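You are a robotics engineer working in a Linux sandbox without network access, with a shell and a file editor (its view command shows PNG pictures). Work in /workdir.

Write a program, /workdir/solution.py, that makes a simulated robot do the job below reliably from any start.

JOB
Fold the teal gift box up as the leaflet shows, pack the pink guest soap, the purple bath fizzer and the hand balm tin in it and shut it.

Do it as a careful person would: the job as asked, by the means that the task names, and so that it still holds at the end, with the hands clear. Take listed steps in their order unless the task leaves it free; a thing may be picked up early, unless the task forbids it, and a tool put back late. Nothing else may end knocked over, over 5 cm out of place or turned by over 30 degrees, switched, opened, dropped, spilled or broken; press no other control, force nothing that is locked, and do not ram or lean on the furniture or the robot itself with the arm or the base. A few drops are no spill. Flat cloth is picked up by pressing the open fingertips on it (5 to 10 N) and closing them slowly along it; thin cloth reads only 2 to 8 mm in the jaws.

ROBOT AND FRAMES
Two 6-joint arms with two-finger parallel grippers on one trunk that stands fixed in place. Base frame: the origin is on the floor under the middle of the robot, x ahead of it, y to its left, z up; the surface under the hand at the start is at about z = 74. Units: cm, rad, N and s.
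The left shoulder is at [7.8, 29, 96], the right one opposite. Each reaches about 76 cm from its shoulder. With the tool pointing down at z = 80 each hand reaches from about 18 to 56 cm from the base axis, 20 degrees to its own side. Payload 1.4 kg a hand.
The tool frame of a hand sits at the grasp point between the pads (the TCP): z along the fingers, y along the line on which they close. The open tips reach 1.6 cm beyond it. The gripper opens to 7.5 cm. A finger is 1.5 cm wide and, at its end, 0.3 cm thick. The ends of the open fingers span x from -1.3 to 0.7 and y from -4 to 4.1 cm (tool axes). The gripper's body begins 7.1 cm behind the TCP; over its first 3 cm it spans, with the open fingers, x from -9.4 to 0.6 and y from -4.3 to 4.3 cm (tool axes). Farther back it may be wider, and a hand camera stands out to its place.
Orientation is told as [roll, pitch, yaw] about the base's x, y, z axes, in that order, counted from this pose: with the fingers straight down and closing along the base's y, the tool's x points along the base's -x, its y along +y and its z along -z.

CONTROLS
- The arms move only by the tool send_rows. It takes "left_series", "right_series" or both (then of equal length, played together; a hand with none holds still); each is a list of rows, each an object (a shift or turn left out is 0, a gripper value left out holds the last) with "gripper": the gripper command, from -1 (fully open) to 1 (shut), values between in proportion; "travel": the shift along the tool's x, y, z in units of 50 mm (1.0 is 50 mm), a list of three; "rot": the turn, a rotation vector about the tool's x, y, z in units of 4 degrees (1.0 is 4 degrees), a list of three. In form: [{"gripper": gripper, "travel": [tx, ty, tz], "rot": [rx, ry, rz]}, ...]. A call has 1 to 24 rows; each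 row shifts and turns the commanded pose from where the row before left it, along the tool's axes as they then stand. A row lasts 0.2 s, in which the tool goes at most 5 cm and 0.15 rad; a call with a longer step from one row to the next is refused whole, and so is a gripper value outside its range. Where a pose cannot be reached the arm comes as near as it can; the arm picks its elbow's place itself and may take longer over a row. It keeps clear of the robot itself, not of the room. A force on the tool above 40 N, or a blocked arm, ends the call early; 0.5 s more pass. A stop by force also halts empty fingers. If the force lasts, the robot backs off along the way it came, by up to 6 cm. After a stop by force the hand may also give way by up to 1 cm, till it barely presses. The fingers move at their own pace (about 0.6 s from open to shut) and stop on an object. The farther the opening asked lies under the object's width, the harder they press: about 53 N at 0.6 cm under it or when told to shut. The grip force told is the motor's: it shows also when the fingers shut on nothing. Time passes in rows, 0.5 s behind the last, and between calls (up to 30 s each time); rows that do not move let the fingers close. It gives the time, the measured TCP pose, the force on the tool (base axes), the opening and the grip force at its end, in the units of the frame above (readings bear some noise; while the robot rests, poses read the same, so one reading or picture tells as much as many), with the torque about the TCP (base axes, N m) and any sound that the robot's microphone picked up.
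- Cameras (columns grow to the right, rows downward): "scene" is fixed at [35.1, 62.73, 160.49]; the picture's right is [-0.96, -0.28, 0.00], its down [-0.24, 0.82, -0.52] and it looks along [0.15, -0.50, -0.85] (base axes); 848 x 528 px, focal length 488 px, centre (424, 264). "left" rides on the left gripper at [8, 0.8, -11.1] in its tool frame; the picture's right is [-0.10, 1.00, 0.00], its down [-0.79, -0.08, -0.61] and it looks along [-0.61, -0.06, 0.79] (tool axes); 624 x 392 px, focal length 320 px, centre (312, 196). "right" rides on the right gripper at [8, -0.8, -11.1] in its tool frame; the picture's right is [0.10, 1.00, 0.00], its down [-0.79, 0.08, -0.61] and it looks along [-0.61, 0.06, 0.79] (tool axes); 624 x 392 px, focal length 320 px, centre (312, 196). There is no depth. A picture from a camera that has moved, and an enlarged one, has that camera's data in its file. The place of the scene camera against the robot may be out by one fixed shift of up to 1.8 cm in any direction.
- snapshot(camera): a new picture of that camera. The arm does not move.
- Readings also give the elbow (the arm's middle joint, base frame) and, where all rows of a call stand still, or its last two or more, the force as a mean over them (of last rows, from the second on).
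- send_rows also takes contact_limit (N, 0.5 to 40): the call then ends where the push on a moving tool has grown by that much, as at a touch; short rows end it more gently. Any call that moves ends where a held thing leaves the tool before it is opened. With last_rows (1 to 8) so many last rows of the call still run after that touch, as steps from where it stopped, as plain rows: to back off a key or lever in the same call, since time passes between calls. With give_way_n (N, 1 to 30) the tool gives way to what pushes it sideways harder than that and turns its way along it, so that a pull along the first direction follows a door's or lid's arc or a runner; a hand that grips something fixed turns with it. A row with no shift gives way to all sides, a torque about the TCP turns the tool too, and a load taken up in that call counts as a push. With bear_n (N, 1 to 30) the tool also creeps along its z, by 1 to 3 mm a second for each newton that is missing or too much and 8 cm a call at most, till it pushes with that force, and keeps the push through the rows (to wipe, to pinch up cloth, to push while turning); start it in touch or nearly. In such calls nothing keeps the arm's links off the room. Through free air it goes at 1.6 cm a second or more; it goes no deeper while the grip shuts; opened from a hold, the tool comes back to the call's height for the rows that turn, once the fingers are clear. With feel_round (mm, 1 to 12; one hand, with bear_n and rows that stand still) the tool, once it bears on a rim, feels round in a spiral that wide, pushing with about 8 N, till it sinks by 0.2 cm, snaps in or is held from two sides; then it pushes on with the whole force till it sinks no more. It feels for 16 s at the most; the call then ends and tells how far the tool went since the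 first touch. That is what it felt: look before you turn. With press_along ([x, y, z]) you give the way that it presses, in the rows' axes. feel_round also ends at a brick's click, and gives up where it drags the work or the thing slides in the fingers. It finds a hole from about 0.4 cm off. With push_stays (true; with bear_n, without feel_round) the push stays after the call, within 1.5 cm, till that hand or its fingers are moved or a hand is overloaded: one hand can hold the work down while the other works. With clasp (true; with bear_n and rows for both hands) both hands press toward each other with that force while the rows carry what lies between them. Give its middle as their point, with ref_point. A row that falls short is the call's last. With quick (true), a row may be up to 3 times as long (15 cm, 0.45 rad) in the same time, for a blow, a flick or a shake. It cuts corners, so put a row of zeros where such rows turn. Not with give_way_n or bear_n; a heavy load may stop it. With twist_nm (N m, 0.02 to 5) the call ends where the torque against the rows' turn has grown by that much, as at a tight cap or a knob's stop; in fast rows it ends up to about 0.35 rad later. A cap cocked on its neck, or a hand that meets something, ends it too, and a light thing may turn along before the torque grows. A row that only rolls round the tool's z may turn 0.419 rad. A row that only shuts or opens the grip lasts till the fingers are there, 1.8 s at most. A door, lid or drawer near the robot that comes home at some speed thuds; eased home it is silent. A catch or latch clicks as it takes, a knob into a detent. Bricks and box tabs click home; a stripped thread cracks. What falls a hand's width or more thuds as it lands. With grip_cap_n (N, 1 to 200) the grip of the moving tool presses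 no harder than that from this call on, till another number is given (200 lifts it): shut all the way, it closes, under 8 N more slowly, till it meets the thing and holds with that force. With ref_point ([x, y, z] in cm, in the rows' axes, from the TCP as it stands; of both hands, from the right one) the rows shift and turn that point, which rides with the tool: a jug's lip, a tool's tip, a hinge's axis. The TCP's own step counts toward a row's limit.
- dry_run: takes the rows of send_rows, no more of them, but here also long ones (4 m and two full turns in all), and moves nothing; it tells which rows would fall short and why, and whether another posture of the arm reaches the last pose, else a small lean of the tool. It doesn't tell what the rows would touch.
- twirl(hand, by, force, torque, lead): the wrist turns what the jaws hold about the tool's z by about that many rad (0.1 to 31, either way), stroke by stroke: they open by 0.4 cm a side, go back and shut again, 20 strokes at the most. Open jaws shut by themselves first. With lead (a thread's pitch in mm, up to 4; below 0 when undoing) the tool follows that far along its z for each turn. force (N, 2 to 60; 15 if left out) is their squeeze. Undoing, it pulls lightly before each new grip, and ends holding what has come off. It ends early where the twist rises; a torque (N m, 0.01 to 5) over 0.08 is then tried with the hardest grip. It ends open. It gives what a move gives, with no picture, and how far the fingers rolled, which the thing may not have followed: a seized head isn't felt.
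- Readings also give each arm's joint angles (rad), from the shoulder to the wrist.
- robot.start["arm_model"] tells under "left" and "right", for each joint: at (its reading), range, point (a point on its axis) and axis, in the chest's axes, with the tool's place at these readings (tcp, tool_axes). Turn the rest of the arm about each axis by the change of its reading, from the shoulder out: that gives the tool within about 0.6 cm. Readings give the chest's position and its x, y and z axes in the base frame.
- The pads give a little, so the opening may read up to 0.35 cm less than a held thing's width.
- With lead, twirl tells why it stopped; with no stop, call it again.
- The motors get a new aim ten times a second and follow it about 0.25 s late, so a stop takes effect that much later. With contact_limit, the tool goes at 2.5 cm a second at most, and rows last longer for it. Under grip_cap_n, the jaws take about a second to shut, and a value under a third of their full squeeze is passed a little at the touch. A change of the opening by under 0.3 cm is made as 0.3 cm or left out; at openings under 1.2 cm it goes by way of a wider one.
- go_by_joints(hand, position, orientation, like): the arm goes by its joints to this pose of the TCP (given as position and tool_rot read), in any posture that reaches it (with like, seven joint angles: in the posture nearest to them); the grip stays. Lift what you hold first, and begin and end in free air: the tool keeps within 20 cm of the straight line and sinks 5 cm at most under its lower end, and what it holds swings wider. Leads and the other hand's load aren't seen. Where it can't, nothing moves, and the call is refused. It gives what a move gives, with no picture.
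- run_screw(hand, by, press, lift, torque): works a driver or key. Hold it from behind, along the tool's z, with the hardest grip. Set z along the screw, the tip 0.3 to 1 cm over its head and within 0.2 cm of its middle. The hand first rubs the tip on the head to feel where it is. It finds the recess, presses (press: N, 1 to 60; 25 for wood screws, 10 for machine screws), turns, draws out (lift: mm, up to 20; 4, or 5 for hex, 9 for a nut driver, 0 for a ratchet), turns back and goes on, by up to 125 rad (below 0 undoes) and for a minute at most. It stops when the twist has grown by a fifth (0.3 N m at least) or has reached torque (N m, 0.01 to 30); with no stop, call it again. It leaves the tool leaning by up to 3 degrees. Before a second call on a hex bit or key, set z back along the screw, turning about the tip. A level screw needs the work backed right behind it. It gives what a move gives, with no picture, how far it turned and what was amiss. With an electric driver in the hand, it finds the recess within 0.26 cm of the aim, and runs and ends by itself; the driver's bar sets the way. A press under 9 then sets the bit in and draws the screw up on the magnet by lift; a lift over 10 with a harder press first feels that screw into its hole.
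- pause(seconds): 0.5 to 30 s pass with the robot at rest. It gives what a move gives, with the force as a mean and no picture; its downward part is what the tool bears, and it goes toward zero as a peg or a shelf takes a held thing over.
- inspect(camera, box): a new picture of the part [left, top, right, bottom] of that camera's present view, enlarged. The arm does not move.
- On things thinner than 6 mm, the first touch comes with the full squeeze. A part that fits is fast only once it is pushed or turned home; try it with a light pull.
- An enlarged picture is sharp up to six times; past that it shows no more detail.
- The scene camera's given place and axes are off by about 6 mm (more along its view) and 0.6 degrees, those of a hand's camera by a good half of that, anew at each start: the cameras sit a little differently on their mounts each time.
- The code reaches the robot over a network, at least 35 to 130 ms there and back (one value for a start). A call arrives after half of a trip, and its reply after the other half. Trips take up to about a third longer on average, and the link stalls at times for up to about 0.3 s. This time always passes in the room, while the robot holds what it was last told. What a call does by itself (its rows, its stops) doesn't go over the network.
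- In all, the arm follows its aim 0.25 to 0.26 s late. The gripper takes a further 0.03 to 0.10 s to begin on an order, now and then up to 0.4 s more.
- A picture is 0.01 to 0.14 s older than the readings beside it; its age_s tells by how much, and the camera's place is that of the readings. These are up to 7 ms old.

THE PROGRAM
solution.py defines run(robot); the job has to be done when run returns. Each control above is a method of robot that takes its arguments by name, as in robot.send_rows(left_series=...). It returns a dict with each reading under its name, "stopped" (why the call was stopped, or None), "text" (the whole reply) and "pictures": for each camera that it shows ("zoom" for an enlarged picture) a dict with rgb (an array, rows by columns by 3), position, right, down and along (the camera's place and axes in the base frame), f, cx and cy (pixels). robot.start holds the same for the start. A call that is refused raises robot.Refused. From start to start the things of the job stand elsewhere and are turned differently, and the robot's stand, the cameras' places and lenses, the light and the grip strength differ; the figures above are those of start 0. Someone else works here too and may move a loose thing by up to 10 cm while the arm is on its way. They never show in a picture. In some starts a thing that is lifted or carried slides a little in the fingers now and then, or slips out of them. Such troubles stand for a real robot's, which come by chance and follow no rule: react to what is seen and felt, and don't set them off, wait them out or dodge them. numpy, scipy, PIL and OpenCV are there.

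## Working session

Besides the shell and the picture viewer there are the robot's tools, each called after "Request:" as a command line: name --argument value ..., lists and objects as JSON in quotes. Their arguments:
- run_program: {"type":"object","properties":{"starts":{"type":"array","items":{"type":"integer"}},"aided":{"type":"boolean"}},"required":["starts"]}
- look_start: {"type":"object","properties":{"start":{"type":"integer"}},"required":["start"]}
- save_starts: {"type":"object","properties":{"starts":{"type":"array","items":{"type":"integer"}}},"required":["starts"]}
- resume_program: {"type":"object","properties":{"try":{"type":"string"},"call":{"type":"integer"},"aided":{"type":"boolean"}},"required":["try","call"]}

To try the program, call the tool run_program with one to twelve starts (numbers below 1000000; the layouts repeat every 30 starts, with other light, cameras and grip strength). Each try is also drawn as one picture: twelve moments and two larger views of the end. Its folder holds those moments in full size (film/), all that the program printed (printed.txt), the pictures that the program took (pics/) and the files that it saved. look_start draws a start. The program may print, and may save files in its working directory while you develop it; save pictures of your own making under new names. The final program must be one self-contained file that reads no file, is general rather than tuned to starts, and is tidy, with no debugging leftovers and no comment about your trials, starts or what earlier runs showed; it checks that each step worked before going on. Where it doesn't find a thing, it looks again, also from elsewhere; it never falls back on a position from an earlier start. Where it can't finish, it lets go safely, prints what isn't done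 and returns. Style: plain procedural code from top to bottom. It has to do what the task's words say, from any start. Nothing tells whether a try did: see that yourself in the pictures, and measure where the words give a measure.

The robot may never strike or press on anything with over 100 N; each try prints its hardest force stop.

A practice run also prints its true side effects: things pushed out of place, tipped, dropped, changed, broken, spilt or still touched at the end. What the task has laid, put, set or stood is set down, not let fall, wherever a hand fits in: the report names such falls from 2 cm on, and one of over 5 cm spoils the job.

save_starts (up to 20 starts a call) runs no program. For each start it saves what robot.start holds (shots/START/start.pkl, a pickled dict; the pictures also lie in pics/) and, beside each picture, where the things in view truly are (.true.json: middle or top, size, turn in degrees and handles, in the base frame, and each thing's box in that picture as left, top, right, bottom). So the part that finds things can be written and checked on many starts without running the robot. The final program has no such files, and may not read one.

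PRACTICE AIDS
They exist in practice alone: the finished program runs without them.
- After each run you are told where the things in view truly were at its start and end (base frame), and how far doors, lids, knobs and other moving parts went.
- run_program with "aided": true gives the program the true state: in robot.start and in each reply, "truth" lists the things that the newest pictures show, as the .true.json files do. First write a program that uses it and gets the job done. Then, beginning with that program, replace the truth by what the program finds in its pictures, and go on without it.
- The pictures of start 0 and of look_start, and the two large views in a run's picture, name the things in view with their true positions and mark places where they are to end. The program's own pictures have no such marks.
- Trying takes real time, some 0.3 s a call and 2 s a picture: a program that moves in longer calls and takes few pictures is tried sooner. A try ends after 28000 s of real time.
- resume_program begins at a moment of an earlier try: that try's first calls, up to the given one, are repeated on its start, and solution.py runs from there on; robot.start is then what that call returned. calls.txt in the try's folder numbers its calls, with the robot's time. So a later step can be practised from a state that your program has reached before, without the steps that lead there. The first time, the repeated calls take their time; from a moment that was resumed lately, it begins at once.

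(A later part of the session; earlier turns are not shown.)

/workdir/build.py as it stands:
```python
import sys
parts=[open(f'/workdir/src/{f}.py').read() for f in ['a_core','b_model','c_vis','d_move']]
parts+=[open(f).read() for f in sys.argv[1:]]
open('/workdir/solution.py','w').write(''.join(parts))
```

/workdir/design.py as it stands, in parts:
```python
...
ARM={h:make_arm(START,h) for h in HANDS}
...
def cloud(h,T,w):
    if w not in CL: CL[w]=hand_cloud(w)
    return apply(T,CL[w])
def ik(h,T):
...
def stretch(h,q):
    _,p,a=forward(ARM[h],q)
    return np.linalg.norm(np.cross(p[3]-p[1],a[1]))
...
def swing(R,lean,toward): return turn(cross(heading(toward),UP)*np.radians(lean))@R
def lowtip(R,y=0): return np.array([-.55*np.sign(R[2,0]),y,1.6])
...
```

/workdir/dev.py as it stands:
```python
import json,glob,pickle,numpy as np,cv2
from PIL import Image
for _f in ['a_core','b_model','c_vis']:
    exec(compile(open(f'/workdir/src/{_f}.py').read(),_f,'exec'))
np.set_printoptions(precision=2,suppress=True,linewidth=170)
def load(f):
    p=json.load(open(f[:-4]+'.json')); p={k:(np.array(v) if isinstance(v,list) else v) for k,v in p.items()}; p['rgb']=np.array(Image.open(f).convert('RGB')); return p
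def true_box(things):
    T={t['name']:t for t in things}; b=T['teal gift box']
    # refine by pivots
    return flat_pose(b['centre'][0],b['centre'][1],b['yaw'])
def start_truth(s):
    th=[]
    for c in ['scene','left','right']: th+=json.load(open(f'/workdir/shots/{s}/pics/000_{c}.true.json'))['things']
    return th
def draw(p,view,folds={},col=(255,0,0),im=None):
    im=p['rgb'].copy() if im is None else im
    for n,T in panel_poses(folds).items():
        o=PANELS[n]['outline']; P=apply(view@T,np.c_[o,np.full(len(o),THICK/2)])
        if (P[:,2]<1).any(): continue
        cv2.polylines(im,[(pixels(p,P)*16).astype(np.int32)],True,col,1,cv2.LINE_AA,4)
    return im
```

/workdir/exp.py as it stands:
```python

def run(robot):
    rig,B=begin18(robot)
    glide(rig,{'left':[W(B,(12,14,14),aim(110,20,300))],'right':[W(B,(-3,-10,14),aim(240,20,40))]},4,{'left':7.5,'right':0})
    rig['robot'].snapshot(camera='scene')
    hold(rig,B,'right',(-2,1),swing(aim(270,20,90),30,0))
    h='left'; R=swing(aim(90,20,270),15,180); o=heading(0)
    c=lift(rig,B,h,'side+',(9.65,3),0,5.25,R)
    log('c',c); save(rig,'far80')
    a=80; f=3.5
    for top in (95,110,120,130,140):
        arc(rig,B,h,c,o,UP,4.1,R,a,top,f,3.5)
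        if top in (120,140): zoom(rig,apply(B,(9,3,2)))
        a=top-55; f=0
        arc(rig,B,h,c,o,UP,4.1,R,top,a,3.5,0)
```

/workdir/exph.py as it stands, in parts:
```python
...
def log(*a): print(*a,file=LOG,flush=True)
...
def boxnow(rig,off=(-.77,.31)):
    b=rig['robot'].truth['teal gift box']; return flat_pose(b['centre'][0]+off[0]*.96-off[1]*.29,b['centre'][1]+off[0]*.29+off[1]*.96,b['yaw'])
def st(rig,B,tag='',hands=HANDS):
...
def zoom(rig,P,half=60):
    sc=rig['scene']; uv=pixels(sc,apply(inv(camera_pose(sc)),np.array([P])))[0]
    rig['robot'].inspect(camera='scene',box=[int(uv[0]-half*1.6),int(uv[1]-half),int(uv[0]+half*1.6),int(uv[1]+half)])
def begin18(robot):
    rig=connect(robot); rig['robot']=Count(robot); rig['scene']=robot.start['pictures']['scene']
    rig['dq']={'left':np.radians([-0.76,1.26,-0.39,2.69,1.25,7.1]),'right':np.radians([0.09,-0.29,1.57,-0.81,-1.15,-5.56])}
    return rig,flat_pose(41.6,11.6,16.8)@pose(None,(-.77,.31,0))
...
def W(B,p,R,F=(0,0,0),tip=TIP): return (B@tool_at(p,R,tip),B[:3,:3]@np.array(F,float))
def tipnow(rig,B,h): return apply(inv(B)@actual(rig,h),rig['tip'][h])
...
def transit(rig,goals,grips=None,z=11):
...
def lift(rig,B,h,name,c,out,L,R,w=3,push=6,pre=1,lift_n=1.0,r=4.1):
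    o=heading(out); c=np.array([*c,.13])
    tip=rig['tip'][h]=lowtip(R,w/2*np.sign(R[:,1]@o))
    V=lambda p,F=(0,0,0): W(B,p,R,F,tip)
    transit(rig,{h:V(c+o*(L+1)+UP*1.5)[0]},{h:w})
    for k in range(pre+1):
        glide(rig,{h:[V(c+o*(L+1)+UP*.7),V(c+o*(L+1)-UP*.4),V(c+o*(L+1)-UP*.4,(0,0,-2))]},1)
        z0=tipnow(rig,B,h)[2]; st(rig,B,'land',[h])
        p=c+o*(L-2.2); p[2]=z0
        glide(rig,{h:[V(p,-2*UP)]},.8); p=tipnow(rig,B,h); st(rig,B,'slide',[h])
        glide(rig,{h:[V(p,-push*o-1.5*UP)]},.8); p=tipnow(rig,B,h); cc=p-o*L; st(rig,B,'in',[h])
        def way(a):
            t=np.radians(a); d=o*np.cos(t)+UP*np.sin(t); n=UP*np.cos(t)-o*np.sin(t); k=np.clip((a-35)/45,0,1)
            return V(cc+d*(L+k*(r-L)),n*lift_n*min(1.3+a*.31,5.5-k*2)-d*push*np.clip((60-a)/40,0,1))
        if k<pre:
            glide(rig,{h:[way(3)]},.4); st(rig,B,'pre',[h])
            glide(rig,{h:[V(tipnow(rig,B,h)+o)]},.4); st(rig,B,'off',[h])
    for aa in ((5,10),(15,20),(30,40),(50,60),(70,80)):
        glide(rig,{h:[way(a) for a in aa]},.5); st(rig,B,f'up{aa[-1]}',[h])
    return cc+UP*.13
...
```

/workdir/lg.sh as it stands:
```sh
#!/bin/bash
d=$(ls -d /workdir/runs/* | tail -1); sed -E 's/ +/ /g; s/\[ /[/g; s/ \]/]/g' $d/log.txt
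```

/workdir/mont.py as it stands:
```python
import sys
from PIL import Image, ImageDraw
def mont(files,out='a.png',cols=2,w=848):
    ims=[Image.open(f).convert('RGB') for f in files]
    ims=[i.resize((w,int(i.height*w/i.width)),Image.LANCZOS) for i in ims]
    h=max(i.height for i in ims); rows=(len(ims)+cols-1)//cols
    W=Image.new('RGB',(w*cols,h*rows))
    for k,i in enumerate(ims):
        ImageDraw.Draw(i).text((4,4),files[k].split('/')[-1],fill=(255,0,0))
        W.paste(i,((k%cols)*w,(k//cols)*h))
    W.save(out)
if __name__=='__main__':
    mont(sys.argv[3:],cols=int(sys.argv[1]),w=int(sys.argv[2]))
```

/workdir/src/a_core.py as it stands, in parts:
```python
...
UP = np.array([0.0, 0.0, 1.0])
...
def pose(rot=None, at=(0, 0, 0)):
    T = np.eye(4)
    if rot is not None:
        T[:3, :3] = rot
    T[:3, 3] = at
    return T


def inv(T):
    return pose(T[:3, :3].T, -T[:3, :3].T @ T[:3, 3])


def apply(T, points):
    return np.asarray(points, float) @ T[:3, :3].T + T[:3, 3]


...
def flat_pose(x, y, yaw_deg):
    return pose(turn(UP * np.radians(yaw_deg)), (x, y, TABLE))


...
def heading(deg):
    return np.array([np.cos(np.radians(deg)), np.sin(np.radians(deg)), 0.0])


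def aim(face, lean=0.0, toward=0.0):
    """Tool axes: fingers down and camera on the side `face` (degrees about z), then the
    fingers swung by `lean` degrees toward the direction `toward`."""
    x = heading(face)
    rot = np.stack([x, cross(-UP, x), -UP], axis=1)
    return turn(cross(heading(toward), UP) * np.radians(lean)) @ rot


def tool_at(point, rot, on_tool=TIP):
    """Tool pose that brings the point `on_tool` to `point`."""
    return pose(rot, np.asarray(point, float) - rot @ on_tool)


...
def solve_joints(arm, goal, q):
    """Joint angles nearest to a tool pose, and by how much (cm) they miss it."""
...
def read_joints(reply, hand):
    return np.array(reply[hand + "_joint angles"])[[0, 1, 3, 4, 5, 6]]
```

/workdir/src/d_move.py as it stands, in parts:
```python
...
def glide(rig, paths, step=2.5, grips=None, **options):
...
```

Request:
run_program --starts '[18]' --aided true

```text
start 18: the program ran to its end; ended at 54 s after 34 calls; force stops 0; side effects: wb box is still touched; picture: runs/019_start18/film.png
truly, at the start (base frame, cm): teal gift box middle [41.6, 11.6, 74.1], turned 17.0 degrees; pink guest soap middle [29.4, -14.4, 75.2], turned -113.0 degrees; teal gift box inside top [41.5, 11.8, 74.3], turned 17.0 degrees; purple bath fizzer middle [48.6, -14.2, 75.1], turned 37.0 degrees; hand balm tin middle [52.4, -26.2, 75.0], turned 71.0 degrees; teal gift box left side middle [29.8, 8.0, 74.1], turned to 0.0 degrees (shut 90.0, open 0.0); teal gift box left front ear middle [32.9, -2.3, 74.1], turned to -0.0 degrees (shut 90.0, open 0.0); teal gift box left back ear middle [26.7, 18.3, 74.1], turned to 0.0 degrees (shut 90.0, open 0.0); teal gift box front wall middle [44.7, 1.2, 74.1], turned to -0.0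 degrees (shut 90.0, open 0.0); teal gift box back wall middle [38.4, 22.0, 74.1], turned to -0.0 degrees (shut 90.0, open 0.0); teal gift box wall top middle [45.6, -1.6, 74.1], turned to -0.0 degrees (shut 90.0, open 0.0); teal gift box left lid wing middle [24.5, 28.9, 74.1], turned to 0.0 degrees (shut 90.0, open 0.0); teal gift box inner wall middle [46.4, -4.4, 74.1], turned to -0.0 degrees (shut 90.0, open 0.0); teal gift box lid middle [35.4, 31.8, 74.1], turned to 0.0 degrees (shut 90.0, open 0.0); teal gift box right side middle [53.3, 15.2, 74.1], turned to 0.0 degrees (shut 90.0, open 0.0); teal gift box right front ear middle [56.5, 4.9, 74.1], turned to -0.0 degrees (shut 90.0, open 0.0)
truly, at the end (base frame, cm): teal gift box middle [41.5, 11.6, 74.1], turned 17.0 degrees; pink guest soap middle [29.4, -14.4, 75.2], turned -113.0 degrees; teal gift box inside top [41.5, 11.8, 74.3], turned 17.0 degrees; purple bath fizzer middle [48.6, -14.2, 75.1], turned 37.0 degrees; hand balm tin middle [52.4, -26.2, 75.0], turned 71.0 degrees; teal gift box left side middle [29.8, 8.0, 74.1], turned to 0.0 degrees (shut 90.0, open 0.0); teal gift box back wall middle [38.4, 22.0, 74.1], turned to 0.0 degrees (shut 90.0, open 0.0); teal gift box right side middle [53.3, 15.2, 74.1], turned to 0.0 degrees (shut 90.0, open 0.0); teal gift box front wall middle [44.7, 1.2, 74.1], turned to -0.0 degrees (shut 90.0, open 0.0); teal gift box right back ear middle [50.2, 25.5, 74.2], turned to 0.0 degrees (shut 90.0, open 0.0); teal gift box left back ear middle [26.6, 18.3, 74.2], turned to 0.0 degrees (shut 90.0, open 0.0); teal gift box left front ear middle [32.9, -2.3, 74.2], turned to 0.0 degrees (shut 90.0, open 0.0); teal gift box wall top middle [45.6, -1.6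, 74.2], turned to -0.0 degrees (shut 90.0, open 0.0); teal gift box right front ear middle [56.4, 4.9, 74.2], turned to 0.0 degrees (shut 90.0, open 0.0); teal gift box inner wall middle [46.4, -4.4, 74.2], turned to -0.0 degrees (shut 90.0, open 0.0); teal gift box lid middle [35.4, 31.8, 74.1], turned to -0.0 degrees (shut 90.0, open 0.0)
truly, parts that move: teal gift box left side turns from 90 (shut) to 0 (open) degrees: 0 at the start, 0 to 0 on the way, 0 at the end; teal gift box left front ear turns from 90 (shut) to 0 (open) degrees: -0 at the start, -0 to -0 on the way, 0 at the end; teal gift box left back ear turns from 90 (shut) to 0 (open) degrees: 0 at the start, 0 to 0 on the way, 0 at the end; teal gift box front wall turns from 90 (shut) to 0 (open) degrees: -0 at the start, -0 to -0 on the way, -0 at the end; teal gift box back wall turns from 90 (shut) to 0 (open) degrees: -0 at the start, -0 to -0 on the way, 0 at the end; teal gift box wall top turns from 90 (shut) to 0 (open) degrees: -0 at the start, -0 to -0 on the way, -0 at the end; teal gift box left lid wing turns from 90 (shut) to 0 (open) degrees: 0 at the start, 0 to 0 on the way, 0 at the end; teal gift box inner wall turns from 90 (shut) to 0 (open) degrees: -0 at the start, -0 to -0 on the way, -0 at the end
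```

```bash
cd /workdir && ./lg.sh
```

```text
10 press R[-2.93 0.6 -0.42] F[0.1 -0.5 -19.3] box[-0.1 0.] 0 t0 
16 land L[15.79 3.2 -0.03] F[-0.1 -0.1 -2.3] box[-0.1 0.] 0 t0 
17 slide L[13.88 3.33 -0.21] F[-0.9 -0.5 -1.8] box[-0.1 0.] 0 t0 
18 in L[9.8 4.03 -0.16] F[-1.1 -0.5 -2.7] box[-0.1 0.] 0 t0 
21 pre L[4.77 4.96 0.17] F[0.3 -0.4 0.8] box[-0.1 0.] 0 t0 
24 off L[5.62 5.04 -0.04] F[0.2 0.2 0.3] box[-0.1 0.] 0 t0 
27 land L[15.91 2.76 -0.05] F[0.3 0.2 -2.4] box[-0.1 0.] 0 t0 
29 slide L[13.91 3.01 -0.19] F[-1.2 0.1 -1.4] box[-0.1 0.] 0 t0 
30 in L[9.77 3.49 -0.16] F[-1.2 -0.1 -1.8] box[-0.1 0.] 0 t0 
32 up10 L[4.48 4.13 1.22] F[0. -0.2 1.2] box[-0.1 0.] 0 t0 
34 up20 L[3.53 4.4 2.17] F[0. -0.1 0.9] box[-0.1 0.] 0 t0 
35 up40 L[3.74 4.12 3.3] F[0.4 0.1 0.8] box[-0.1 0.] 0 t0 
36 up60 L[3.74 3.84 4.05] F[0.6 0. 0.1] box[-0.1 0.] 0 t0 
38 up80 L[2.27 4. 3.64] F[0.5 0.1 0.6] box[-0.1 0.] 0 t0 
c [4.52 3.49 -0.03]
CP far80 call 22 t 37.6
38 arc95 at132 r4.8 L[1.3 4.17 3.57] F[0.4 0.5 1.1] box[-0.1 0.] 0 t0 
40 arc40 at42 r4.0 L[7.45 3.43 2.64] F[0.1 0.1 -0.5] box[-0.1 0.] 0 t0 
42 arc110 at141 r5.2 L[0.43 4.37 3.27] F[0. -0.1 0.8] box[-0.1 0.] 0 t0 
44 arc55 at54 r4.1 L[6.92 3.21 3.32] F[0.2 0.2 0.2] box[-0.1 0.] 0 t0 
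45 arc120 at149 r5.4 L[-0.06 4.34 2.76] F[0.3 0. 1.5] box[-0.1 0.] 0 t0 
47 arc65 at64 r4.1 L[6.34 3.16 3.68] F[-0. 0.4 0.3] box[-0.1 0.] 0 t0 
49 arc130 at154 r5.5 L[-0.38 4.38 2.38] F[0.2 -0.1 0.6] box[-0.1 0.] 0 t0 
50 arc75 at74 r4.2 L[5.7 3.4 4.02] F[0. 0.3 -0.2] box[-0.1 0.] 0 t0 
52 arc140 at160 r5.5 L[-0.63 4.34 1.81] F[0.1 0.1 0.9] box[-0.1 0.] 0 t0 
54 arc85 at85 r4.2 L[4.92 3.4 4.11] F[0.2 0.2 -0.2] box[-0.1 0.] 0 t0 
```

```bash
cd /workdir && ls runs/019_start18/film runs/019_start18/pics; cat runs/019_start18/printed.txt; python3 mont.py 2 848 runs/019_start18/film/03* runs/019_start18/film/04* runs/019_start18/film/06* $(ls runs/019_start18/pics/*zoom*.png | head -1)
```

```text
runs/019_start18/film:
00_0s.png
01_3s.png
02_10s.png
03_16s.png
04_21s.png
05_27s.png
06_27s.png
07_32s.png
08_38s.png
09_43s.png
10_49s.png
11_54s.png

runs/019_start18/pics:
000_left.json
000_left.png
000_right.json
000_right.png
000_scene.json
000_scene.png
002_scene.json
002_scene.png
035_zoom.json
035_zoom.png
041_zoom.json
041_zoom.png
```

View /workdir/a.png

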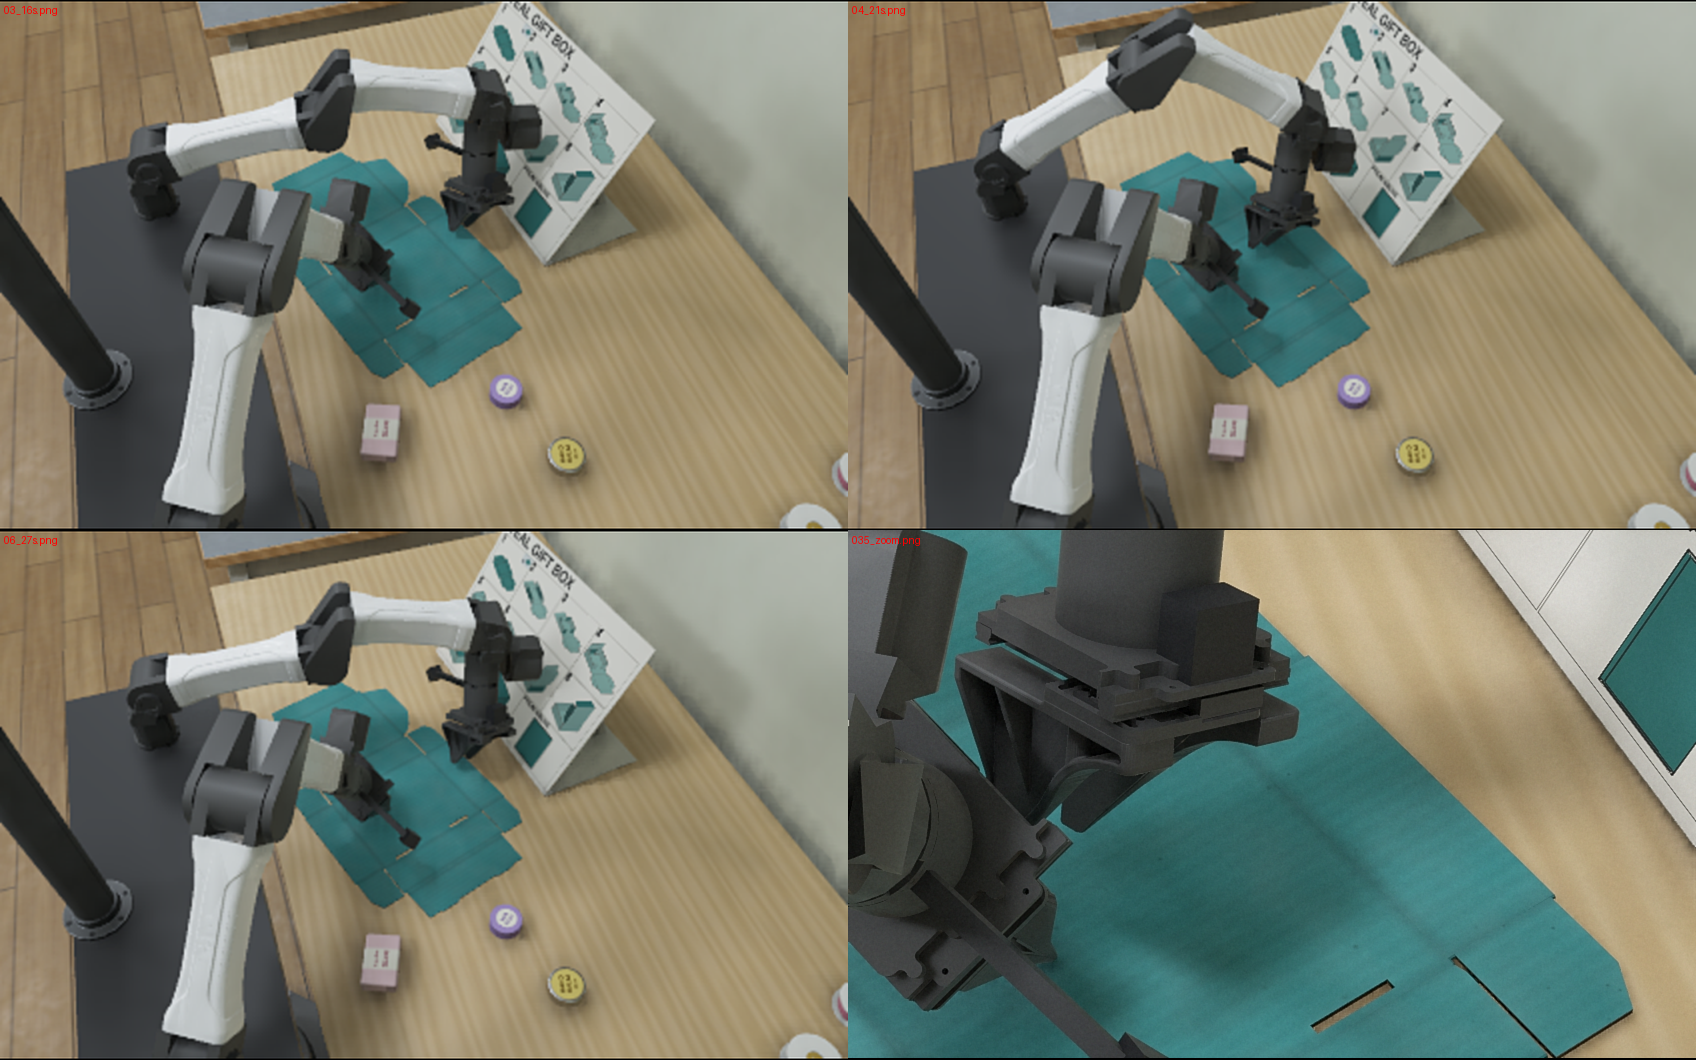

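```bash
cd /workdir && python3 - <<'EOF'
s=open('exph.py').read()
s=s.replace("V(c+o*(L+1)-UP*.4,(0,0,-2))]},1)\n        z0=tipnow(rig,B,h)[2]; st(rig,B,'land',[h])","V(c+o*(L+1)-UP*.4,(0,0,-5))]},1)\n        z0=tipnow(rig,B,h)[2]; st(rig,B,f'land w{rig[\"reply\"][h+\"_grip_width\"]}',[h])")
s=s.replace("glide(rig,{h:[V(p,-2*UP)]},.8); p=tipnow","glide(rig,{h:[V(p,-2.5*UP)]},.8); p=tipnow")
open('exph.py','w').write(s)
EOF
python3 build.py exph.py exp.py
```

```text
(no output)
```

Request:
run_program --starts '[18]' --aided true

```text
start 18: the program ran to its end; ended at 54 s after 34 calls; force stops 0; side effects: wb box is still touched; picture: runs/020_start18/film.png
truly, at the start (base frame, cm): teal gift box middle [41.6, 11.6, 74.1], turned 17.0 degrees; pink guest soap middle [29.4, -14.4, 75.2], turned -113.0 degrees; teal gift box inside top [41.5, 11.8, 74.3], turned 17.0 degrees; purple bath fizzer middle [48.6, -14.2, 75.1], turned 37.0 degrees; hand balm tin middle [52.4, -26.2, 75.0], turned 71.0 degrees; teal gift box left side middle [29.8, 8.0, 74.1], turned to 0.0 degrees (shut 90.0, open 0.0); teal gift box left front ear middle [32.9, -2.3, 74.1], turned to -0.0 degrees (shut 90.0, open 0.0); teal gift box left back ear middle [26.7, 18.3, 74.1], turned to 0.0 degrees (shut 90.0, open 0.0); teal gift box front wall middle [44.7, 1.2, 74.1], turned to -0.0 degrees (shut 90.0, open 0.0); teal gift box back wall middle [38.4, 22.0, 74.1], turned to -0.0 degrees (shut 90.0, open 0.0); teal gift box wall top middle [45.6, -1.6, 74.1], turned to -0.0 degrees (shut 90.0, open 0.0); teal gift box left lid wing middle [24.5, 28.9, 74.1], turned to 0.0 degrees (shut 90.0, open 0.0); teal gift box inner wall middle [46.4, -4.4,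 74.1], turned to -0.0 degrees (shut 90.0, open 0.0); teal gift box lid middle [35.4, 31.8, 74.1], turned to 0.0 degrees (shut 90.0, open 0.0); teal gift box right side middle [53.3, 15.2, 74.1], turned to 0.0 degrees (shut 90.0, open 0.0); teal gift box right front ear middle [56.5, 4.9, 74.1], turned to -0.0 degrees (shut 90.0, open 0.0)
truly, at the end (base frame, cm): teal gift box middle [41.5, 11.6, 74.1], turned 17.0 degrees; pink guest soap middle [29.4, -14.4, 75.2], turned -113.0 degrees; teal gift box inside top [41.5, 11.8, 74.3], turned 17.0 degrees; purple bath fizzer middle [48.6, -14.2, 75.1], turned 37.0 degrees; hand balm tin middle [52.4, -26.2, 75.0], turned 71.0 degrees; teal gift box left side middle [29.8, 8.0, 74.1], turned to 0.0 degrees (shut 90.0, open 0.0); teal gift box back wall middle [38.4, 22.0, 74.1], turned to 0.0 degrees (shut 90.0, open 0.0); teal gift box right side middle [53.3, 15.2, 74.2], turned to 0.0 degrees (shut 90.0, open 0.0); teal gift box front wall middle [44.7, 1.2, 74.1], turned to -0.0 degrees (shut 90.0, open 0.0); teal gift box right back ear middle [50.2, 25.5, 74.2], turned to 0.0 degrees (shut 90.0, open 0.0); teal gift box left back ear middle [26.6, 18.3, 74.1], turned to 0.0 degrees (shut 90.0, open 0.0); teal gift box left front ear middle [32.9, -2.3, 74.2], turned to 0.0 degrees (shut 90.0, open 0.0); teal gift box wall top middle [45.6, -1.6, 74.2], turned to -0.0 degrees (shut 90.0, open 0.0); teal gift box right front ear middle [56.4, 4.9, 74.2], turned to 0.0 degrees (shut 90.0, open 0.0); teal gift box inner wall middle [46.4, -4.4, 74.2], turned to -0.0 degrees (shut 90.0, open 0.0); teal gift box lid middle [35.4, 31.8, 74.1], turned to -0.0 degrees (shut 90.0, open 0.0)
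truly, parts that move: teal gift box left side turns from 90 (shut) to 0 (open) degrees: 0 at the start, 0 to 0 on the way, 0 at the end; teal gift box left front ear turns from 90 (shut) to 0 (open) degrees: -0 at the start, -0 to -0 on the way, 0 at the end; teal gift box left back ear turns from 90 (shut) to 0 (open) degrees: 0 at the start, 0 to 0 on the way, 0 at the end; teal gift box front wall turns from 90 (shut) to 0 (open) degrees: -0 at the start, -0 to -0 on the way, -0 at the end; teal gift box back wall turns from 90 (shut) to 0 (open) degrees: -0 at the start, -0 to -0 on the way, 0 at the end; teal gift box wall top turns from 90 (shut) to 0 (open) degrees: -0 at the start, -0 to -0 on the way, -0 at the end; teal gift box left lid wing turns from 90 (shut) to 0 (open) degrees: 0 at the start, 0 to 0 on the way, 0 at the end; teal gift box inner wall turns from 90 (shut) to 0 (open) degrees: -0 at the start, -0 to -0 on the way, -0 at the end
```

```bash
cd /workdir && ./lg.sh
```

```text
10 press R[-2.93 0.6 -0.42] F[0.1 -0.5 -19.3] box[-0.1 0.] 0 t0 
16 land w3.0 L[15.85 3.11 -0.04] F[0.7 -0.6 -5.7] box[-0.1 0.] 0 t0 
18 slide L[14.16 3.41 -0.19] F[-1.2 -0.7 -2.2] box[-0.1 0.] 0 t0 
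18 in L[10.04 4.14 -0.16] F[-0.9 -0.5 -2.7] box[-0.1 0.] 0 t0 
21 pre L[4.9 4.99 0.24] F[0.2 -0.3 0.8] box[-0.1 0.] 0 t0 
24 off L[5.81 5.18 0.02] F[0.2 0.1 0.6] box[-0.1 0.] 0 t0 
28 land w3.0 L[15.96 2.76 -0.05] F[0.5 -0.3 -5.5] box[-0.1 0.] 0 t0 
29 slide L[14.07 2.99 -0.16] F[-0.9 -0.2 -2.1] box[-0.1 0.] 0 t0 
30 in L[9.9 3.55 -0.16] F[-1.1 -0.3 -2.] box[-0.1 0.] 0 t0 
33 up10 L[4.61 4.21 1.23] F[-0.1 -0. 1.1] box[-0.1 0.] 0 t0 
34 up20 L[3.65 4.28 2.08] F[0.3 0.1 1.3] box[-0.1 0.] 0 t0 
35 up40 L[3.92 4.15 3.41] F[0.3 0.2 0.5] box[-0.1 0.] 0 t0 
37 up60 L[3.88 3.94 4.08] F[0.4 0.1 0.3] box[-0.1 0.] 0 t0 
38 up80 L[2.38 3.99 3.68] F[0.3 0.4 0.9] box[-0.1 0.] 0 t0 
c [4.65 3.55 -0.03]
CP far80 call 22 t 38.0
39 arc95 at132 r4.9 L[1.39 4.2 3.64] F[0.3 0.3 0.9] box[-0.1 0.] 0 t0 
40 arc40 at42 r4.1 L[7.73 3.4 2.7] F[0.1 0.2 -0.4] box[-0.1 0.] 0 t0 
42 arc110 at141 r5.2 L[0.57 4.44 3.27] F[0.1 -0.2 0.9] box[-0.1 0.] 0 t0 
44 arc55 at56 r4.1 L[6.99 3.34 3.38] F[0.1 0.1 -0.4] box[-0.1 0.] 0 t0 
46 arc120 at148 r5.4 L[0.09 4.33 2.87] F[0.2 -0.2 0.8] box[-0.1 0.] 0 t0 
47 arc65 at64 r4.2 L[6.48 3.25 3.78] F[0. 0.4 -0.2] box[-0.1 0.] 0 t0 
49 arc130 at154 r5.5 L[-0.28 4.48 2.42] F[0.1 -0.1 0.7] box[-0.1 0.] 0 t0 
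51 arc75 at74 r4.2 L[5.84 3.44 4.01] F[0.1 0.3 -0.5] box[-0.1 0.] 0 t0 
52 arc140 at160 r5.5 L[-0.49 4.43 1.84] F[0. -0. 0.6] box[-0.1 0.] 0 t0 
54 arc85 at84 r4.3 L[5.1 3.35 4.21] F[-0.2 0.3 -0.3] box[-0.1 0.] 0 t0 
```

```bash
cd /workdir && cat > t.py <<'EOF'
from design import *
B=flat_pose(41.6,11.6,16.8)@pose(None,(-.77,.31,0))
dq=np.radians([-0.76,1.26,-0.39,2.69,1.25,7.1])
print(ARM['left']['range'].T)
R=swing(aim(90,20,270),15,180)
for w in (3,7.5):
  for u in (15.9,14.1):
    tip=lowtip(R,w/2*np.sign(R[:,1]@heading(0)))
    T=B@tool_at((u,3,0),R,tip); q=ik('left',T)[0]
    print(w,u,q-dq,stretch('left',q), tip, R[:,1])
    c=apply(inv(B),cloud('left',T,w)); print(c[np.argsort(c[:,2])[:4]])
EOF
python3 t.py; python3 mont.py 2 848 runs/020_start18/film/03* runs/020_start18/film/0[5]*
```

```text
[[-2.58 -1.54  0.03 -1.54  0.03 -2.06]
 [ 3.02  2.06  3.05  1.54  3.11  2.06]]
3 15.9 [ 0.17  1.36  0.47  1.32  1.12 -1.21] 51.307509046114625 [0.55 1.5  1.6 ] [ 0.97 -0.   -0.26]
[[16.09  3.05 -0.07]
 [15.9   3.05 -0.02]
 [16.19  2.01  0.3 ]
 [15.99  2.01  0.35]]
3 14.1 [ 0.19  1.2   0.8   1.15  1.12 -1.2 ] 49.63513073958133 [0.55 1.5  1.6 ] [ 0.97 -0.   -0.26]
[[14.29  3.05 -0.07]
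 [14.1   3.05 -0.02]
 [14.39  2.01  0.3 ]
 [14.19  2.01  0.35]]
7.5 15.9 [ 0.19  1.17  0.84  1.14  1.12 -1.19] 49.35071104749691 [0.55 3.75 1.6 ] [ 0.97 -0.   -0.26]
[[16.09  3.05 -0.07]
 [15.9   3.05 -0.02]
 [16.19  2.01  0.3 ]
 [15.99  2.01  0.35]]
7.5 14.1 [ 0.21  1.07  1.03  1.04  1.12 -1.17] 47.717392958846524 [0.55 3.75 1.6 ] [ 0.97 -0.   -0.26]
[[14.29  3.05 -0.07]
 [14.1   3.05 -0.02]
 [14.39  2.01  0.3 ]
 [14.19  2.01  0.35]]
```

```bash
cd /workdir && head -14 runs/020_start18/calls.txt; cat > exp.py <<'EOF'

def run(robot):
    rig,B=begin18(robot)
    glide(rig,{'left':[W(B,(12,14,14),aim(110,20,300))],'right':[W(B,(-3,-10,14),aim(240,20,40))]},4,{'left':7.5,'right':0})
    h='left'; R=swing(aim(90,20,270),15,180); o=heading(0)
    for w,u in ((3,15.9),(3,13.5),(7.5,15.9),(7.5,18.1),(5,15.9)):
        tip=rig['tip'][h]=lowtip(R,w/2); V=lambda p,F=(0,0,0): W(B,p,R,F,tip)
        glide(rig,{h:[V((u,3,2))]},3,{h:w})
        glide(rig,{h:[V((u,3,-.3)),V((u,3,-.3),(0,0,-5))]},1); st(rig,B,f'{w} {u}',[h]); log(rig['reply']['left_force'],read_joints(rig['reply'],h),solve_joints(rig['arm'][h],rig['command'][h],read_joints(rig['reply'],h)))
        if u==15.9 and w==3: zoom(rig,apply(B,(15,3,1)),40); rig['robot'].snapshot(camera='left')
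        glide(rig,{h:[V((u,3,2))]},3)
EOF
python3 build.py exph.py exp.py
```

```text
1 3.4 s send_rows
2 3.5 s snapshot
3 4.5 s send_rows
4 6.6 s send_rows
5 8.0 s send_rows
6 10.4 s send_rows
7 11.4 s send_rows
8 13.1 s send_rows
9 14.4 s send_rows
10 16.0 s send_rows
11 17.6 s send_rows
12 18.5 s send_rows
13 21.3 s send_rows
14 24.1 s send_rows
```

Request:
run_program --starts '[18]' --aided true

```text
start 18: the program ran to its end; ended at 21 s after 18 calls; force stops 0; side effects: none; picture: runs/021_start18/film.png
truly, at the start (base frame, cm): teal gift box middle [41.6, 11.6, 74.1], turned 17.0 degrees; pink guest soap middle [29.4, -14.4, 75.2], turned -113.0 degrees; teal gift box inside top [41.5, 11.8, 74.3], turned 17.0 degrees; purple bath fizzer middle [48.6, -14.2, 75.1], turned 37.0 degrees; hand balm tin middle [52.4, -26.2, 75.0], turned 71.0 degrees; teal gift box left side middle [29.8, 8.0, 74.1], turned to 0.0 degrees (shut 90.0, open 0.0); teal gift box left front ear middle [32.9, -2.3, 74.1], turned to -0.0 degrees (shut 90.0, open 0.0); teal gift box left back ear middle [26.7, 18.3, 74.1], turned to 0.0 degrees (shut 90.0, open 0.0); teal gift box front wall middle [44.7, 1.2, 74.1], turned to -0.0 degrees (shut 90.0, open 0.0); teal gift box back wall middle [38.4, 22.0, 74.1], turned to -0.0 degrees (shut 90.0, open 0.0); teal gift box wall top middle [45.6, -1.6, 74.1], turned to -0.0 degrees (shut 90.0, open 0.0); teal gift box left lid wing middle [24.5, 28.9, 74.1], turned to 0.0 degrees (shut 90.0, open 0.0); teal gift box inner wall middle [46.4, -4.4, 74.1], turned to -0.0 degrees (shut 90.0, open 0.0); teal gift box lid middle [35.4, 31.8, 74.1], turned to 0.0 degrees (shut 90.0, open 0.0); teal gift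 box right side middle [53.3, 15.2, 74.1], turned to 0.0 degrees (shut 90.0, open 0.0); teal gift box right front ear middle [56.5, 4.9, 74.1], turned to -0.0 degrees (shut 90.0, open 0.0)
truly, at the end (base frame, cm): teal gift box middle [41.6, 11.6, 74.2], turned 17.0 degrees; pink guest soap middle [29.4, -14.4, 75.2], turned -113.0 degrees; teal gift box inside top [41.5, 11.8, 74.3], turned 17.0 degrees; purple bath fizzer middle [48.6, -14.2, 75.1], turned 37.0 degrees; hand balm tin middle [52.4, -26.2, 75.0], turned 71.0 degrees; teal gift box right side middle [53.3, 15.2, 74.2], turned to -0.0 degrees (shut 90.0, open 0.0); teal gift box right back ear middle [50.2, 25.5, 74.2], turned to 0.0 degrees (shut 90.0, open 0.0); teal gift box right front ear middle [56.5, 4.9, 74.2], turned to 0.0 degrees (shut 90.0, open 0.0); teal gift box back wall middle [38.4, 22.0, 74.2], turned to 0.0 degrees (shut 90.0, open 0.0); teal gift box front wall middle [44.7, 1.2, 74.2], turned to -0.0 degrees (shut 90.0, open 0.0); teal gift box wall top middle [45.6, -1.6, 74.2], turned to -0.0 degrees (shut 90.0, open 0.0); teal gift box inner wall middle [46.4, -4.4, 74.2], turned to -0.0 degrees (shut 90.0, open 0.0); teal gift box left front ear middle [32.9, -2.3, 74.2], turned to -0.0 degrees (shut 90.0, open 0.0); leaflet middle [71.7, 28.0, 87.3], turned -84.0 degrees; teal gift box left side middle [29.8, 8.0, 74.2], turned to 0.0 degrees (shut 90.0, open 0.0); teal gift box lid middle [35.4, 31.8, 74.2], turned to -0.0 degrees (shut 90.0, open 0.0)
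truly, parts that move: teal gift box left side turns from 90 (shut) to 0 (open) degrees: 0 at the start, 0 to 0 on the way, 0 at the end; teal gift box left front ear turns from 90 (shut) to 0 (open) degrees: -0 at the start, -0 to -0 on the way, -0 at the end; teal gift box left back ear turns from 90 (shut) to 0 (open) degrees: 0 at the start, 0 to 0 on the way, 0 at the end; teal gift box front wall turns from 90 (shut) to 0 (open) degrees: -0 at the start, -0 to -0 on the way, -0 at the end; teal gift box back wall turns from 90 (shut) to 0 (open) degrees: -0 at the start, -0 to -0 on the way, 0 at the end; teal gift box wall top turns from 90 (shut) to 0 (open) degrees: -0 at the start, -0 to -0 on the way, -0 at the end; teal gift box left lid wing turns from 90 (shut) to 0 (open) degrees: 0 at the start, 0 to 0 on the way, 0 at the end; teal gift box inner wall turns from 90 (shut) to 0 (open) degrees: -0 at the start, -0 to -0 on the way, -0 at the end
```

```bash
cd /workdir && ./lg.sh; d=$(ls -d runs/* | tail -1); python3 mont.py 2 848 $(ls $d/pics/*.png | tail -2)
```

```text
7 3 15.9 L[16.04 3.58 -0.32] F[0.2 -0.7 -5.3] box[-0. 0.] 0 t0 
[-8.9, 1.6, 6.0] [0.16 1.36 0.48 1.32 1.13 -1.22] (array([0.17, 1.4 , 0.49, 1.3 , 1.14, -1.22]), np.float64(0.003153246145077533))
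10 3 13.5 L[13.66 3.24 -0.31] F[-0.2 -0.3 -4.9] box[-0. 0.] 0 t0 
[7.0, 0.2, 4.7] [0.19 1.16 0.9 1.09 1.13 -1.19] (array([0.19, 1.19, 0.89, 1.09, 1.14, -1.19]), np.float64(0.0007331307730194807))
14 7.5 15.9 L[15.77 3.28 -0.58] F[0. -0.3 -4.2] box[-0. 0.] 0 t0 
[2.7, -0.6, 6.1] [0.19 1.17 0.86 1.12 1.13 -1.19] (array([0.19, 1.2 , 0.86, 1.13, 1.13, -1.19]), np.float64(0.0006371839775059299))
17 7.5 18.1 L[17.79 2.93 -0.28] F[-0.2 -0. -4.4] box[-0. 0.] 0 t0 
[-3.2, 0.1, 5.9] [0.18 1.35 0.49 1.32 1.13 -1.21] (array([0.17, 1.4 , 0.46, 1.33, 1.13, -1.21]), np.float64(0.008184491668964997))
20 5 15.9 L[15.86 3.25 -0.44] F[0.5 -0.7 -4.9] box[-0. 0.] 0 t0 
[-11.4, 1.1, 5.7] [0.18 1.27 0.67 1.22 1.13 -1.2] (array([0.18, 1.29, 0.7 , 1.2 , 1.13, -1.21]), np.float64(0.0009116922358936424))
```

View /workdir/a.png

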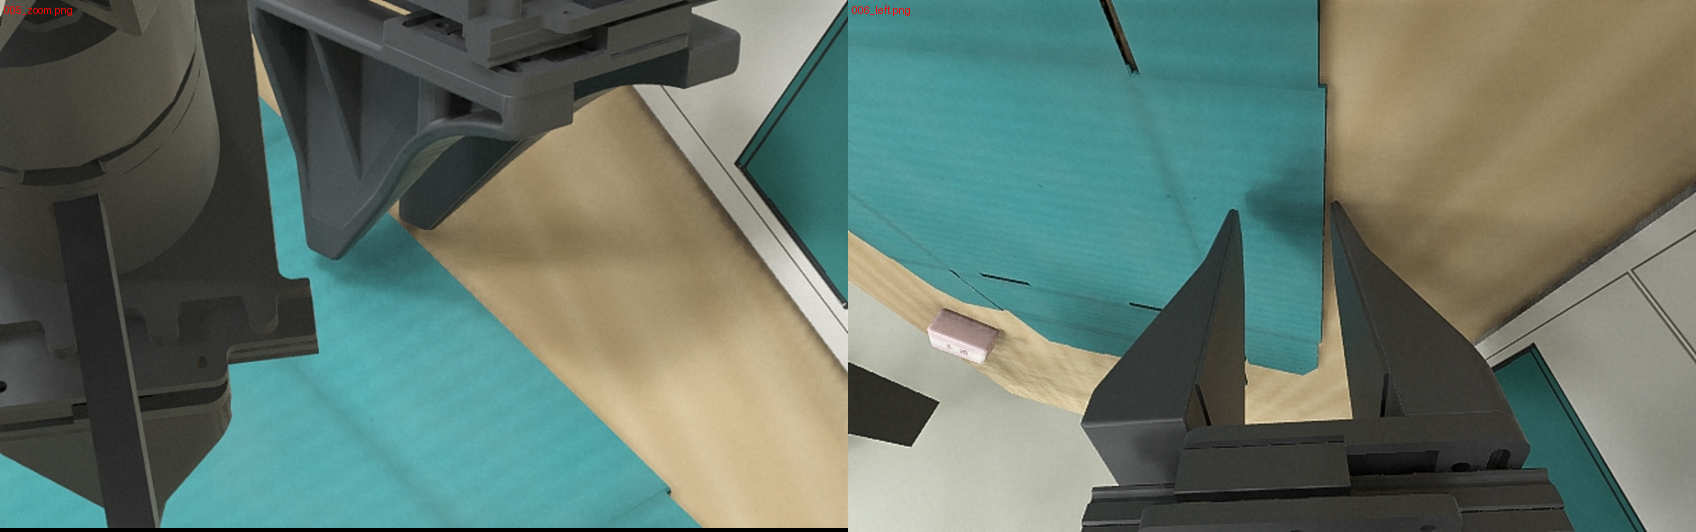

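```bash
cd /workdir && cat > exp.py <<'EOF'

def run(robot):
    rig,B=begin18(robot); data=[]
    glide(rig,{'left':[W(B,(12,14,14),aim(110,20,300))],'right':[W(B,(-3,-24,14),aim(240,20,40))]},4,{'left':4,'right':4})
    def shot(h,tag,F):
        r=rig['robot'].snapshot(camera=h); data.append((h,tag,F,rig['command'][h].copy(),{k:v for k,v in rig['reply'].items() if k not in('pictures','truth')},r['pictures'][h],boxnow(rig)))
    for h,spots in (('left',(((17,3),swing(aim(90,20,270),8,180)),((17,4),aim(20,15,20)),((17,17),swing(aim(60,20,240),15,0)),((-17,20),swing(aim(140,25,320),10,0)))),
                    ('right',(((-17,-4),swing(aim(270,35,90),15,0)),((4,-22.5),swing(aim(200,10,20),15,90)),((14,-17),aim(300,20,120))))):
        for p,R in spots:
            tip=rig['tip'][h]=lowtip(R,-2*np.sign(R[2,1])); V=lambda z,F=(0,0,0): W(B,(*p,z),R,F,tip)
            transit(rig,{h:V(8)[0]}); shot(h,'high',0)
            glide(rig,{h:[V(1.5)]},3); shot(h,'low',0)
            glide(rig,{h:[V(-.2)]},1)
            for F in ((0,0,-3),(0,0,-9),(2,0,-9),(5,0,-9),(-2,0,-9),(-5,0,-9),(0,4,-9),(0,-4,-9)):
                glide(rig,{h:[V(-.2,F)]},1); shot(h,'F',F)
            glide(rig,{h:[V(-.2),V(3)]},1.5); shot(h,'up',0)
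        if h=='left': transit(rig,{h:W(B,(8,28,14),aim(150,20,330))[0]})
    pickle.dump((data,robot.start),open('data.pkl','wb'))
EOF
python3 build.py exph.py exp.py
```

```text
(no output)
```

Request:
run_program --starts '[18]' --aided true

```text
start 18: the program ran to its end; ended at 118 s after 179 calls; force stops 0; side effects: none; picture: runs/022_start18/film.png
truly, at the start (base frame, cm): teal gift box middle [41.6, 11.6, 74.1], turned 17.0 degrees; pink guest soap middle [29.4, -14.4, 75.2], turned -113.0 degrees; teal gift box inside top [41.5, 11.8, 74.3], turned 17.0 degrees; purple bath fizzer middle [48.6, -14.2, 75.1], turned 37.0 degrees; hand balm tin middle [52.4, -26.2, 75.0], turned 71.0 degrees; teal gift box left side middle [29.8, 8.0, 74.1], turned to 0.0 degrees (shut 90.0, open 0.0); teal gift box left front ear middle [32.9, -2.3, 74.1], turned to -0.0 degrees (shut 90.0, open 0.0); teal gift box left back ear middle [26.7, 18.3, 74.1], turned to 0.0 degrees (shut 90.0, open 0.0); teal gift box front wall middle [44.7, 1.2, 74.1], turned to -0.0 degrees (shut 90.0, open 0.0); teal gift box back wall middle [38.4, 22.0, 74.1], turned to -0.0 degrees (shut 90.0, open 0.0); teal gift box wall top middle [45.6, -1.6, 74.1], turned to -0.0 degrees (shut 90.0, open 0.0); teal gift box left lid wing middle [24.5, 28.9, 74.1], turned to 0.0 degrees (shut 90.0, open 0.0); teal gift box inner wall middle [46.4, -4.4, 74.1], turned to -0.0 degrees (shut 90.0, open 0.0); teal gift box lid middle [35.4, 31.8, 74.1], turned to 0.0 degrees (shut 90.0, open 0.0); teal gift box right side middle [53.3, 15.2, 74.1], turned to 0.0 degrees (shut 90.0, open 0.0); teal gift box right front ear middle [56.5, 4.9, 74.1], turned to -0.0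 degrees (shut 90.0, open 0.0)
truly, at the end (base frame, cm): teal gift box middle [41.7, 11.7, 74.2], turned 17.0 degrees; pink guest soap middle [29.4, -14.4, 75.2], turned -113.0 degrees; teal gift box inside top [41.6, 11.9, 74.3], turned 17.0 degrees; purple bath fizzer middle [48.6, -14.2, 75.1], turned 37.0 degrees; hand balm tin middle [52.4, -26.2, 75.0], turned 71.0 degrees; teal gift box inner wall middle [46.7, -4.3, 74.2], turned to 0.0 degrees (shut 90.0, open 0.0); teal gift box wall top middle [45.8, -1.5, 74.2], turned to -0.0 degrees (shut 90.0, open 0.0); teal gift box right front ear middle [56.6, 5.1, 74.2], turned to 0.0 degrees (shut 90.0, open 0.0); teal gift box front wall middle [44.9, 1.3, 74.2], turned to 0.0 degrees (shut 90.0, open 0.0); teal gift box right lid wing middle [46.0, 35.5, 74.2], turned to 0.0 degrees (shut 90.0, open 0.0); teal gift box lid flap middle [32.5, 41.3, 74.1], turned to -0.0 degrees (shut 90.0, open 0.0); teal gift box lid middle [35.4, 31.9, 74.1], turned to 0.0 degrees (shut 90.0, open 0.0); teal gift box right side middle [53.4, 15.3, 74.2], turned to 0.0 degrees (shut 90.0, open 0.0); teal gift box left front ear middle [33.1, -2.2, 74.2], turned to 0.0 degrees (shut 90.0, open 0.0); teal gift box right back ear middle [50.2, 25.6, 74.2], turned to 0.0 degrees (shut 90.0, open 0.0); teal gift box back wall middle [38.5, 22.0, 74.1], turned to -0.0 degrees (shut 90.0, open 0.0)
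truly, parts that move: teal gift box left side turns from 90 (shut) to 0 (open) degrees: 0 at the start, 0 to 0 on the way, 0 at the end; teal gift box left front ear turns from 90 (shut) to 0 (open) degrees: -0 at the start, -0 to -0 on the way, 0 at the end; teal gift box left back ear turns from 90 (shut) to 0 (open) degrees: 0 at the start, 0 to 0 on the way, 0 at the end; teal gift box front wall turns from 90 (shut) to 0 (open) degrees: -0 at the start, -0 to -0 on the way, 0 at the end; teal gift box back wall turns from 90 (shut) to 0 (open) degrees: -0 at the start, -0 to -0 on the way, -0 at the end; teal gift box wall top turns from 90 (shut) to 0 (open) degrees: -0 at the start, -0 to -0 on the way, -0 at the end; teal gift box left lid wing turns from 90 (shut) to 0 (open) degrees: 0 at the start, 0 to 0 on the way, 0 at the end; teal gift box inner wall turns from 90 (shut) to 0 (open) degrees: -0 at the start, -0 to -0 on the way, 0 at the end
ar as the arm can: row 1 (row 1: the arm would meet the robot's body; short by 1.0 cm and 0.017 rad)"]
MISS left 12.2 [ 0.25 -0.95  3.02  0.24  1.58 -0.18]
STOP 56.7 ["left hand out of reach, approached as far as the arm can: row 1 (row 1: the arm would meet the robot's body; short by 1.2 cm and 0.017 rad)"]
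MISS left 12.2 [ 0.25 -0.95  3.02  0.24  1.58 -0.18]
STOP 57.5 ["left hand out of reach, approached as far as the arm can: row 1 (row 1: the arm would meet the robot's body; short by 1.2 cm and 0.017 rad)"]
MISS left 12.2 [ 0.25 -0.95  3.02  0.24  1.58 -0.18]
STOP 58.4 ["left hand out of reach, approached as far as the arm can: row 1 (row 1: the arm would meet the robot's body; short by 1.0 cm and 0.017 rad)"]
MISS left 12.2 [ 0.25 -0.95  3.02  0.24  1.58 -0.18]
STOP 59.2 ["left hand out of reach, approached as far as the arm can: row 1 (row 1: the arm would meet the robot's body; short by 1.3 cm and 0.017 rad)"]
MISS left 12.2 [ 0.25 -0.95  3.02  0.24  1.58 -0.18]
STOP 60.1 ["left hand out of reach, approached as far as the arm can: row 1 (row 1: the arm would meet the robot's body; short by 1.2 cm and 0.017 rad)"]
MISS left 12.2 [ 0.25 -0.95  3.02  0.24  1.58 -0.18]
STOP 60.9 ["left hand out of reach, approached as far as the arm can: row 1 (row 1: the arm would meet the robot's body; short by 1.3 cm and 0.017 rad)"]
MISS left 12.2 [ 0.25 -0.95  3.02  0.24  1.58 -0.18]
STOP 61.8 ["left hand out of reach, approached as far as the arm can: row 1 (row 1: the arm would meet the robot's body; short by 1.1 cm and 0.017 rad)"]
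MISS left 12.2 [ 0.25 -0.95  3.02  0.24  1.58 -0.18]
MISS left 6.7 [ 0.25 -1.03  3.02  0.43  1.58 -0.18]
STOP 62.6 ["left hand out of reach, approached as far as the arm can: row 1 (row 1: the arm would meet the robot's body; short by 1.3 cm and 0.017 rad)"]
MISS right 7.0 [ 0.49  1.26  0.46  1.31  1.24 -1.89]
MISS right 8.4 [ 0.49  1.34  0.51  1.29  1.24 -1.89]
MISS right 8.2 [ 0.49  1.37  0.51  1.26  1.24 -1.89]
MISS right 8.2 [ 0.49  1.37  0.51  1.26  1.24 -1.89]
MISS right 8.0 [ 0.49  1.36  0.54  1.24  1.24 -1.89]
MISS right 8.2 [ 0.49  1.37  0.52  1.25  1.24 -1.89]
MISS right 8.0 [ 0.49  1.36  0.53  1.24  1.24 -1.89]
MISS right 8.2 [ 0.49  1.37  0.52  1.25  1.24 -1.89]
MISS right 8.2 [ 0.49  1.37  0.51  1.27  1.24 -1.89]
MISS right 8.4 [ 0.49  1.38  0.48  1.28  1.24 -1.9 ]
MISS right 8.3 [ 0.49  1.38  0.5   1.28  1.24 -1.9 ]
MISS right 8.4 [ 0.49  1.38  0.49  1.28  1.24 -1.9 ]
MISS right 7.9 [ 0.49  1.33  0.49  1.3   1.24 -1.9 ]
```

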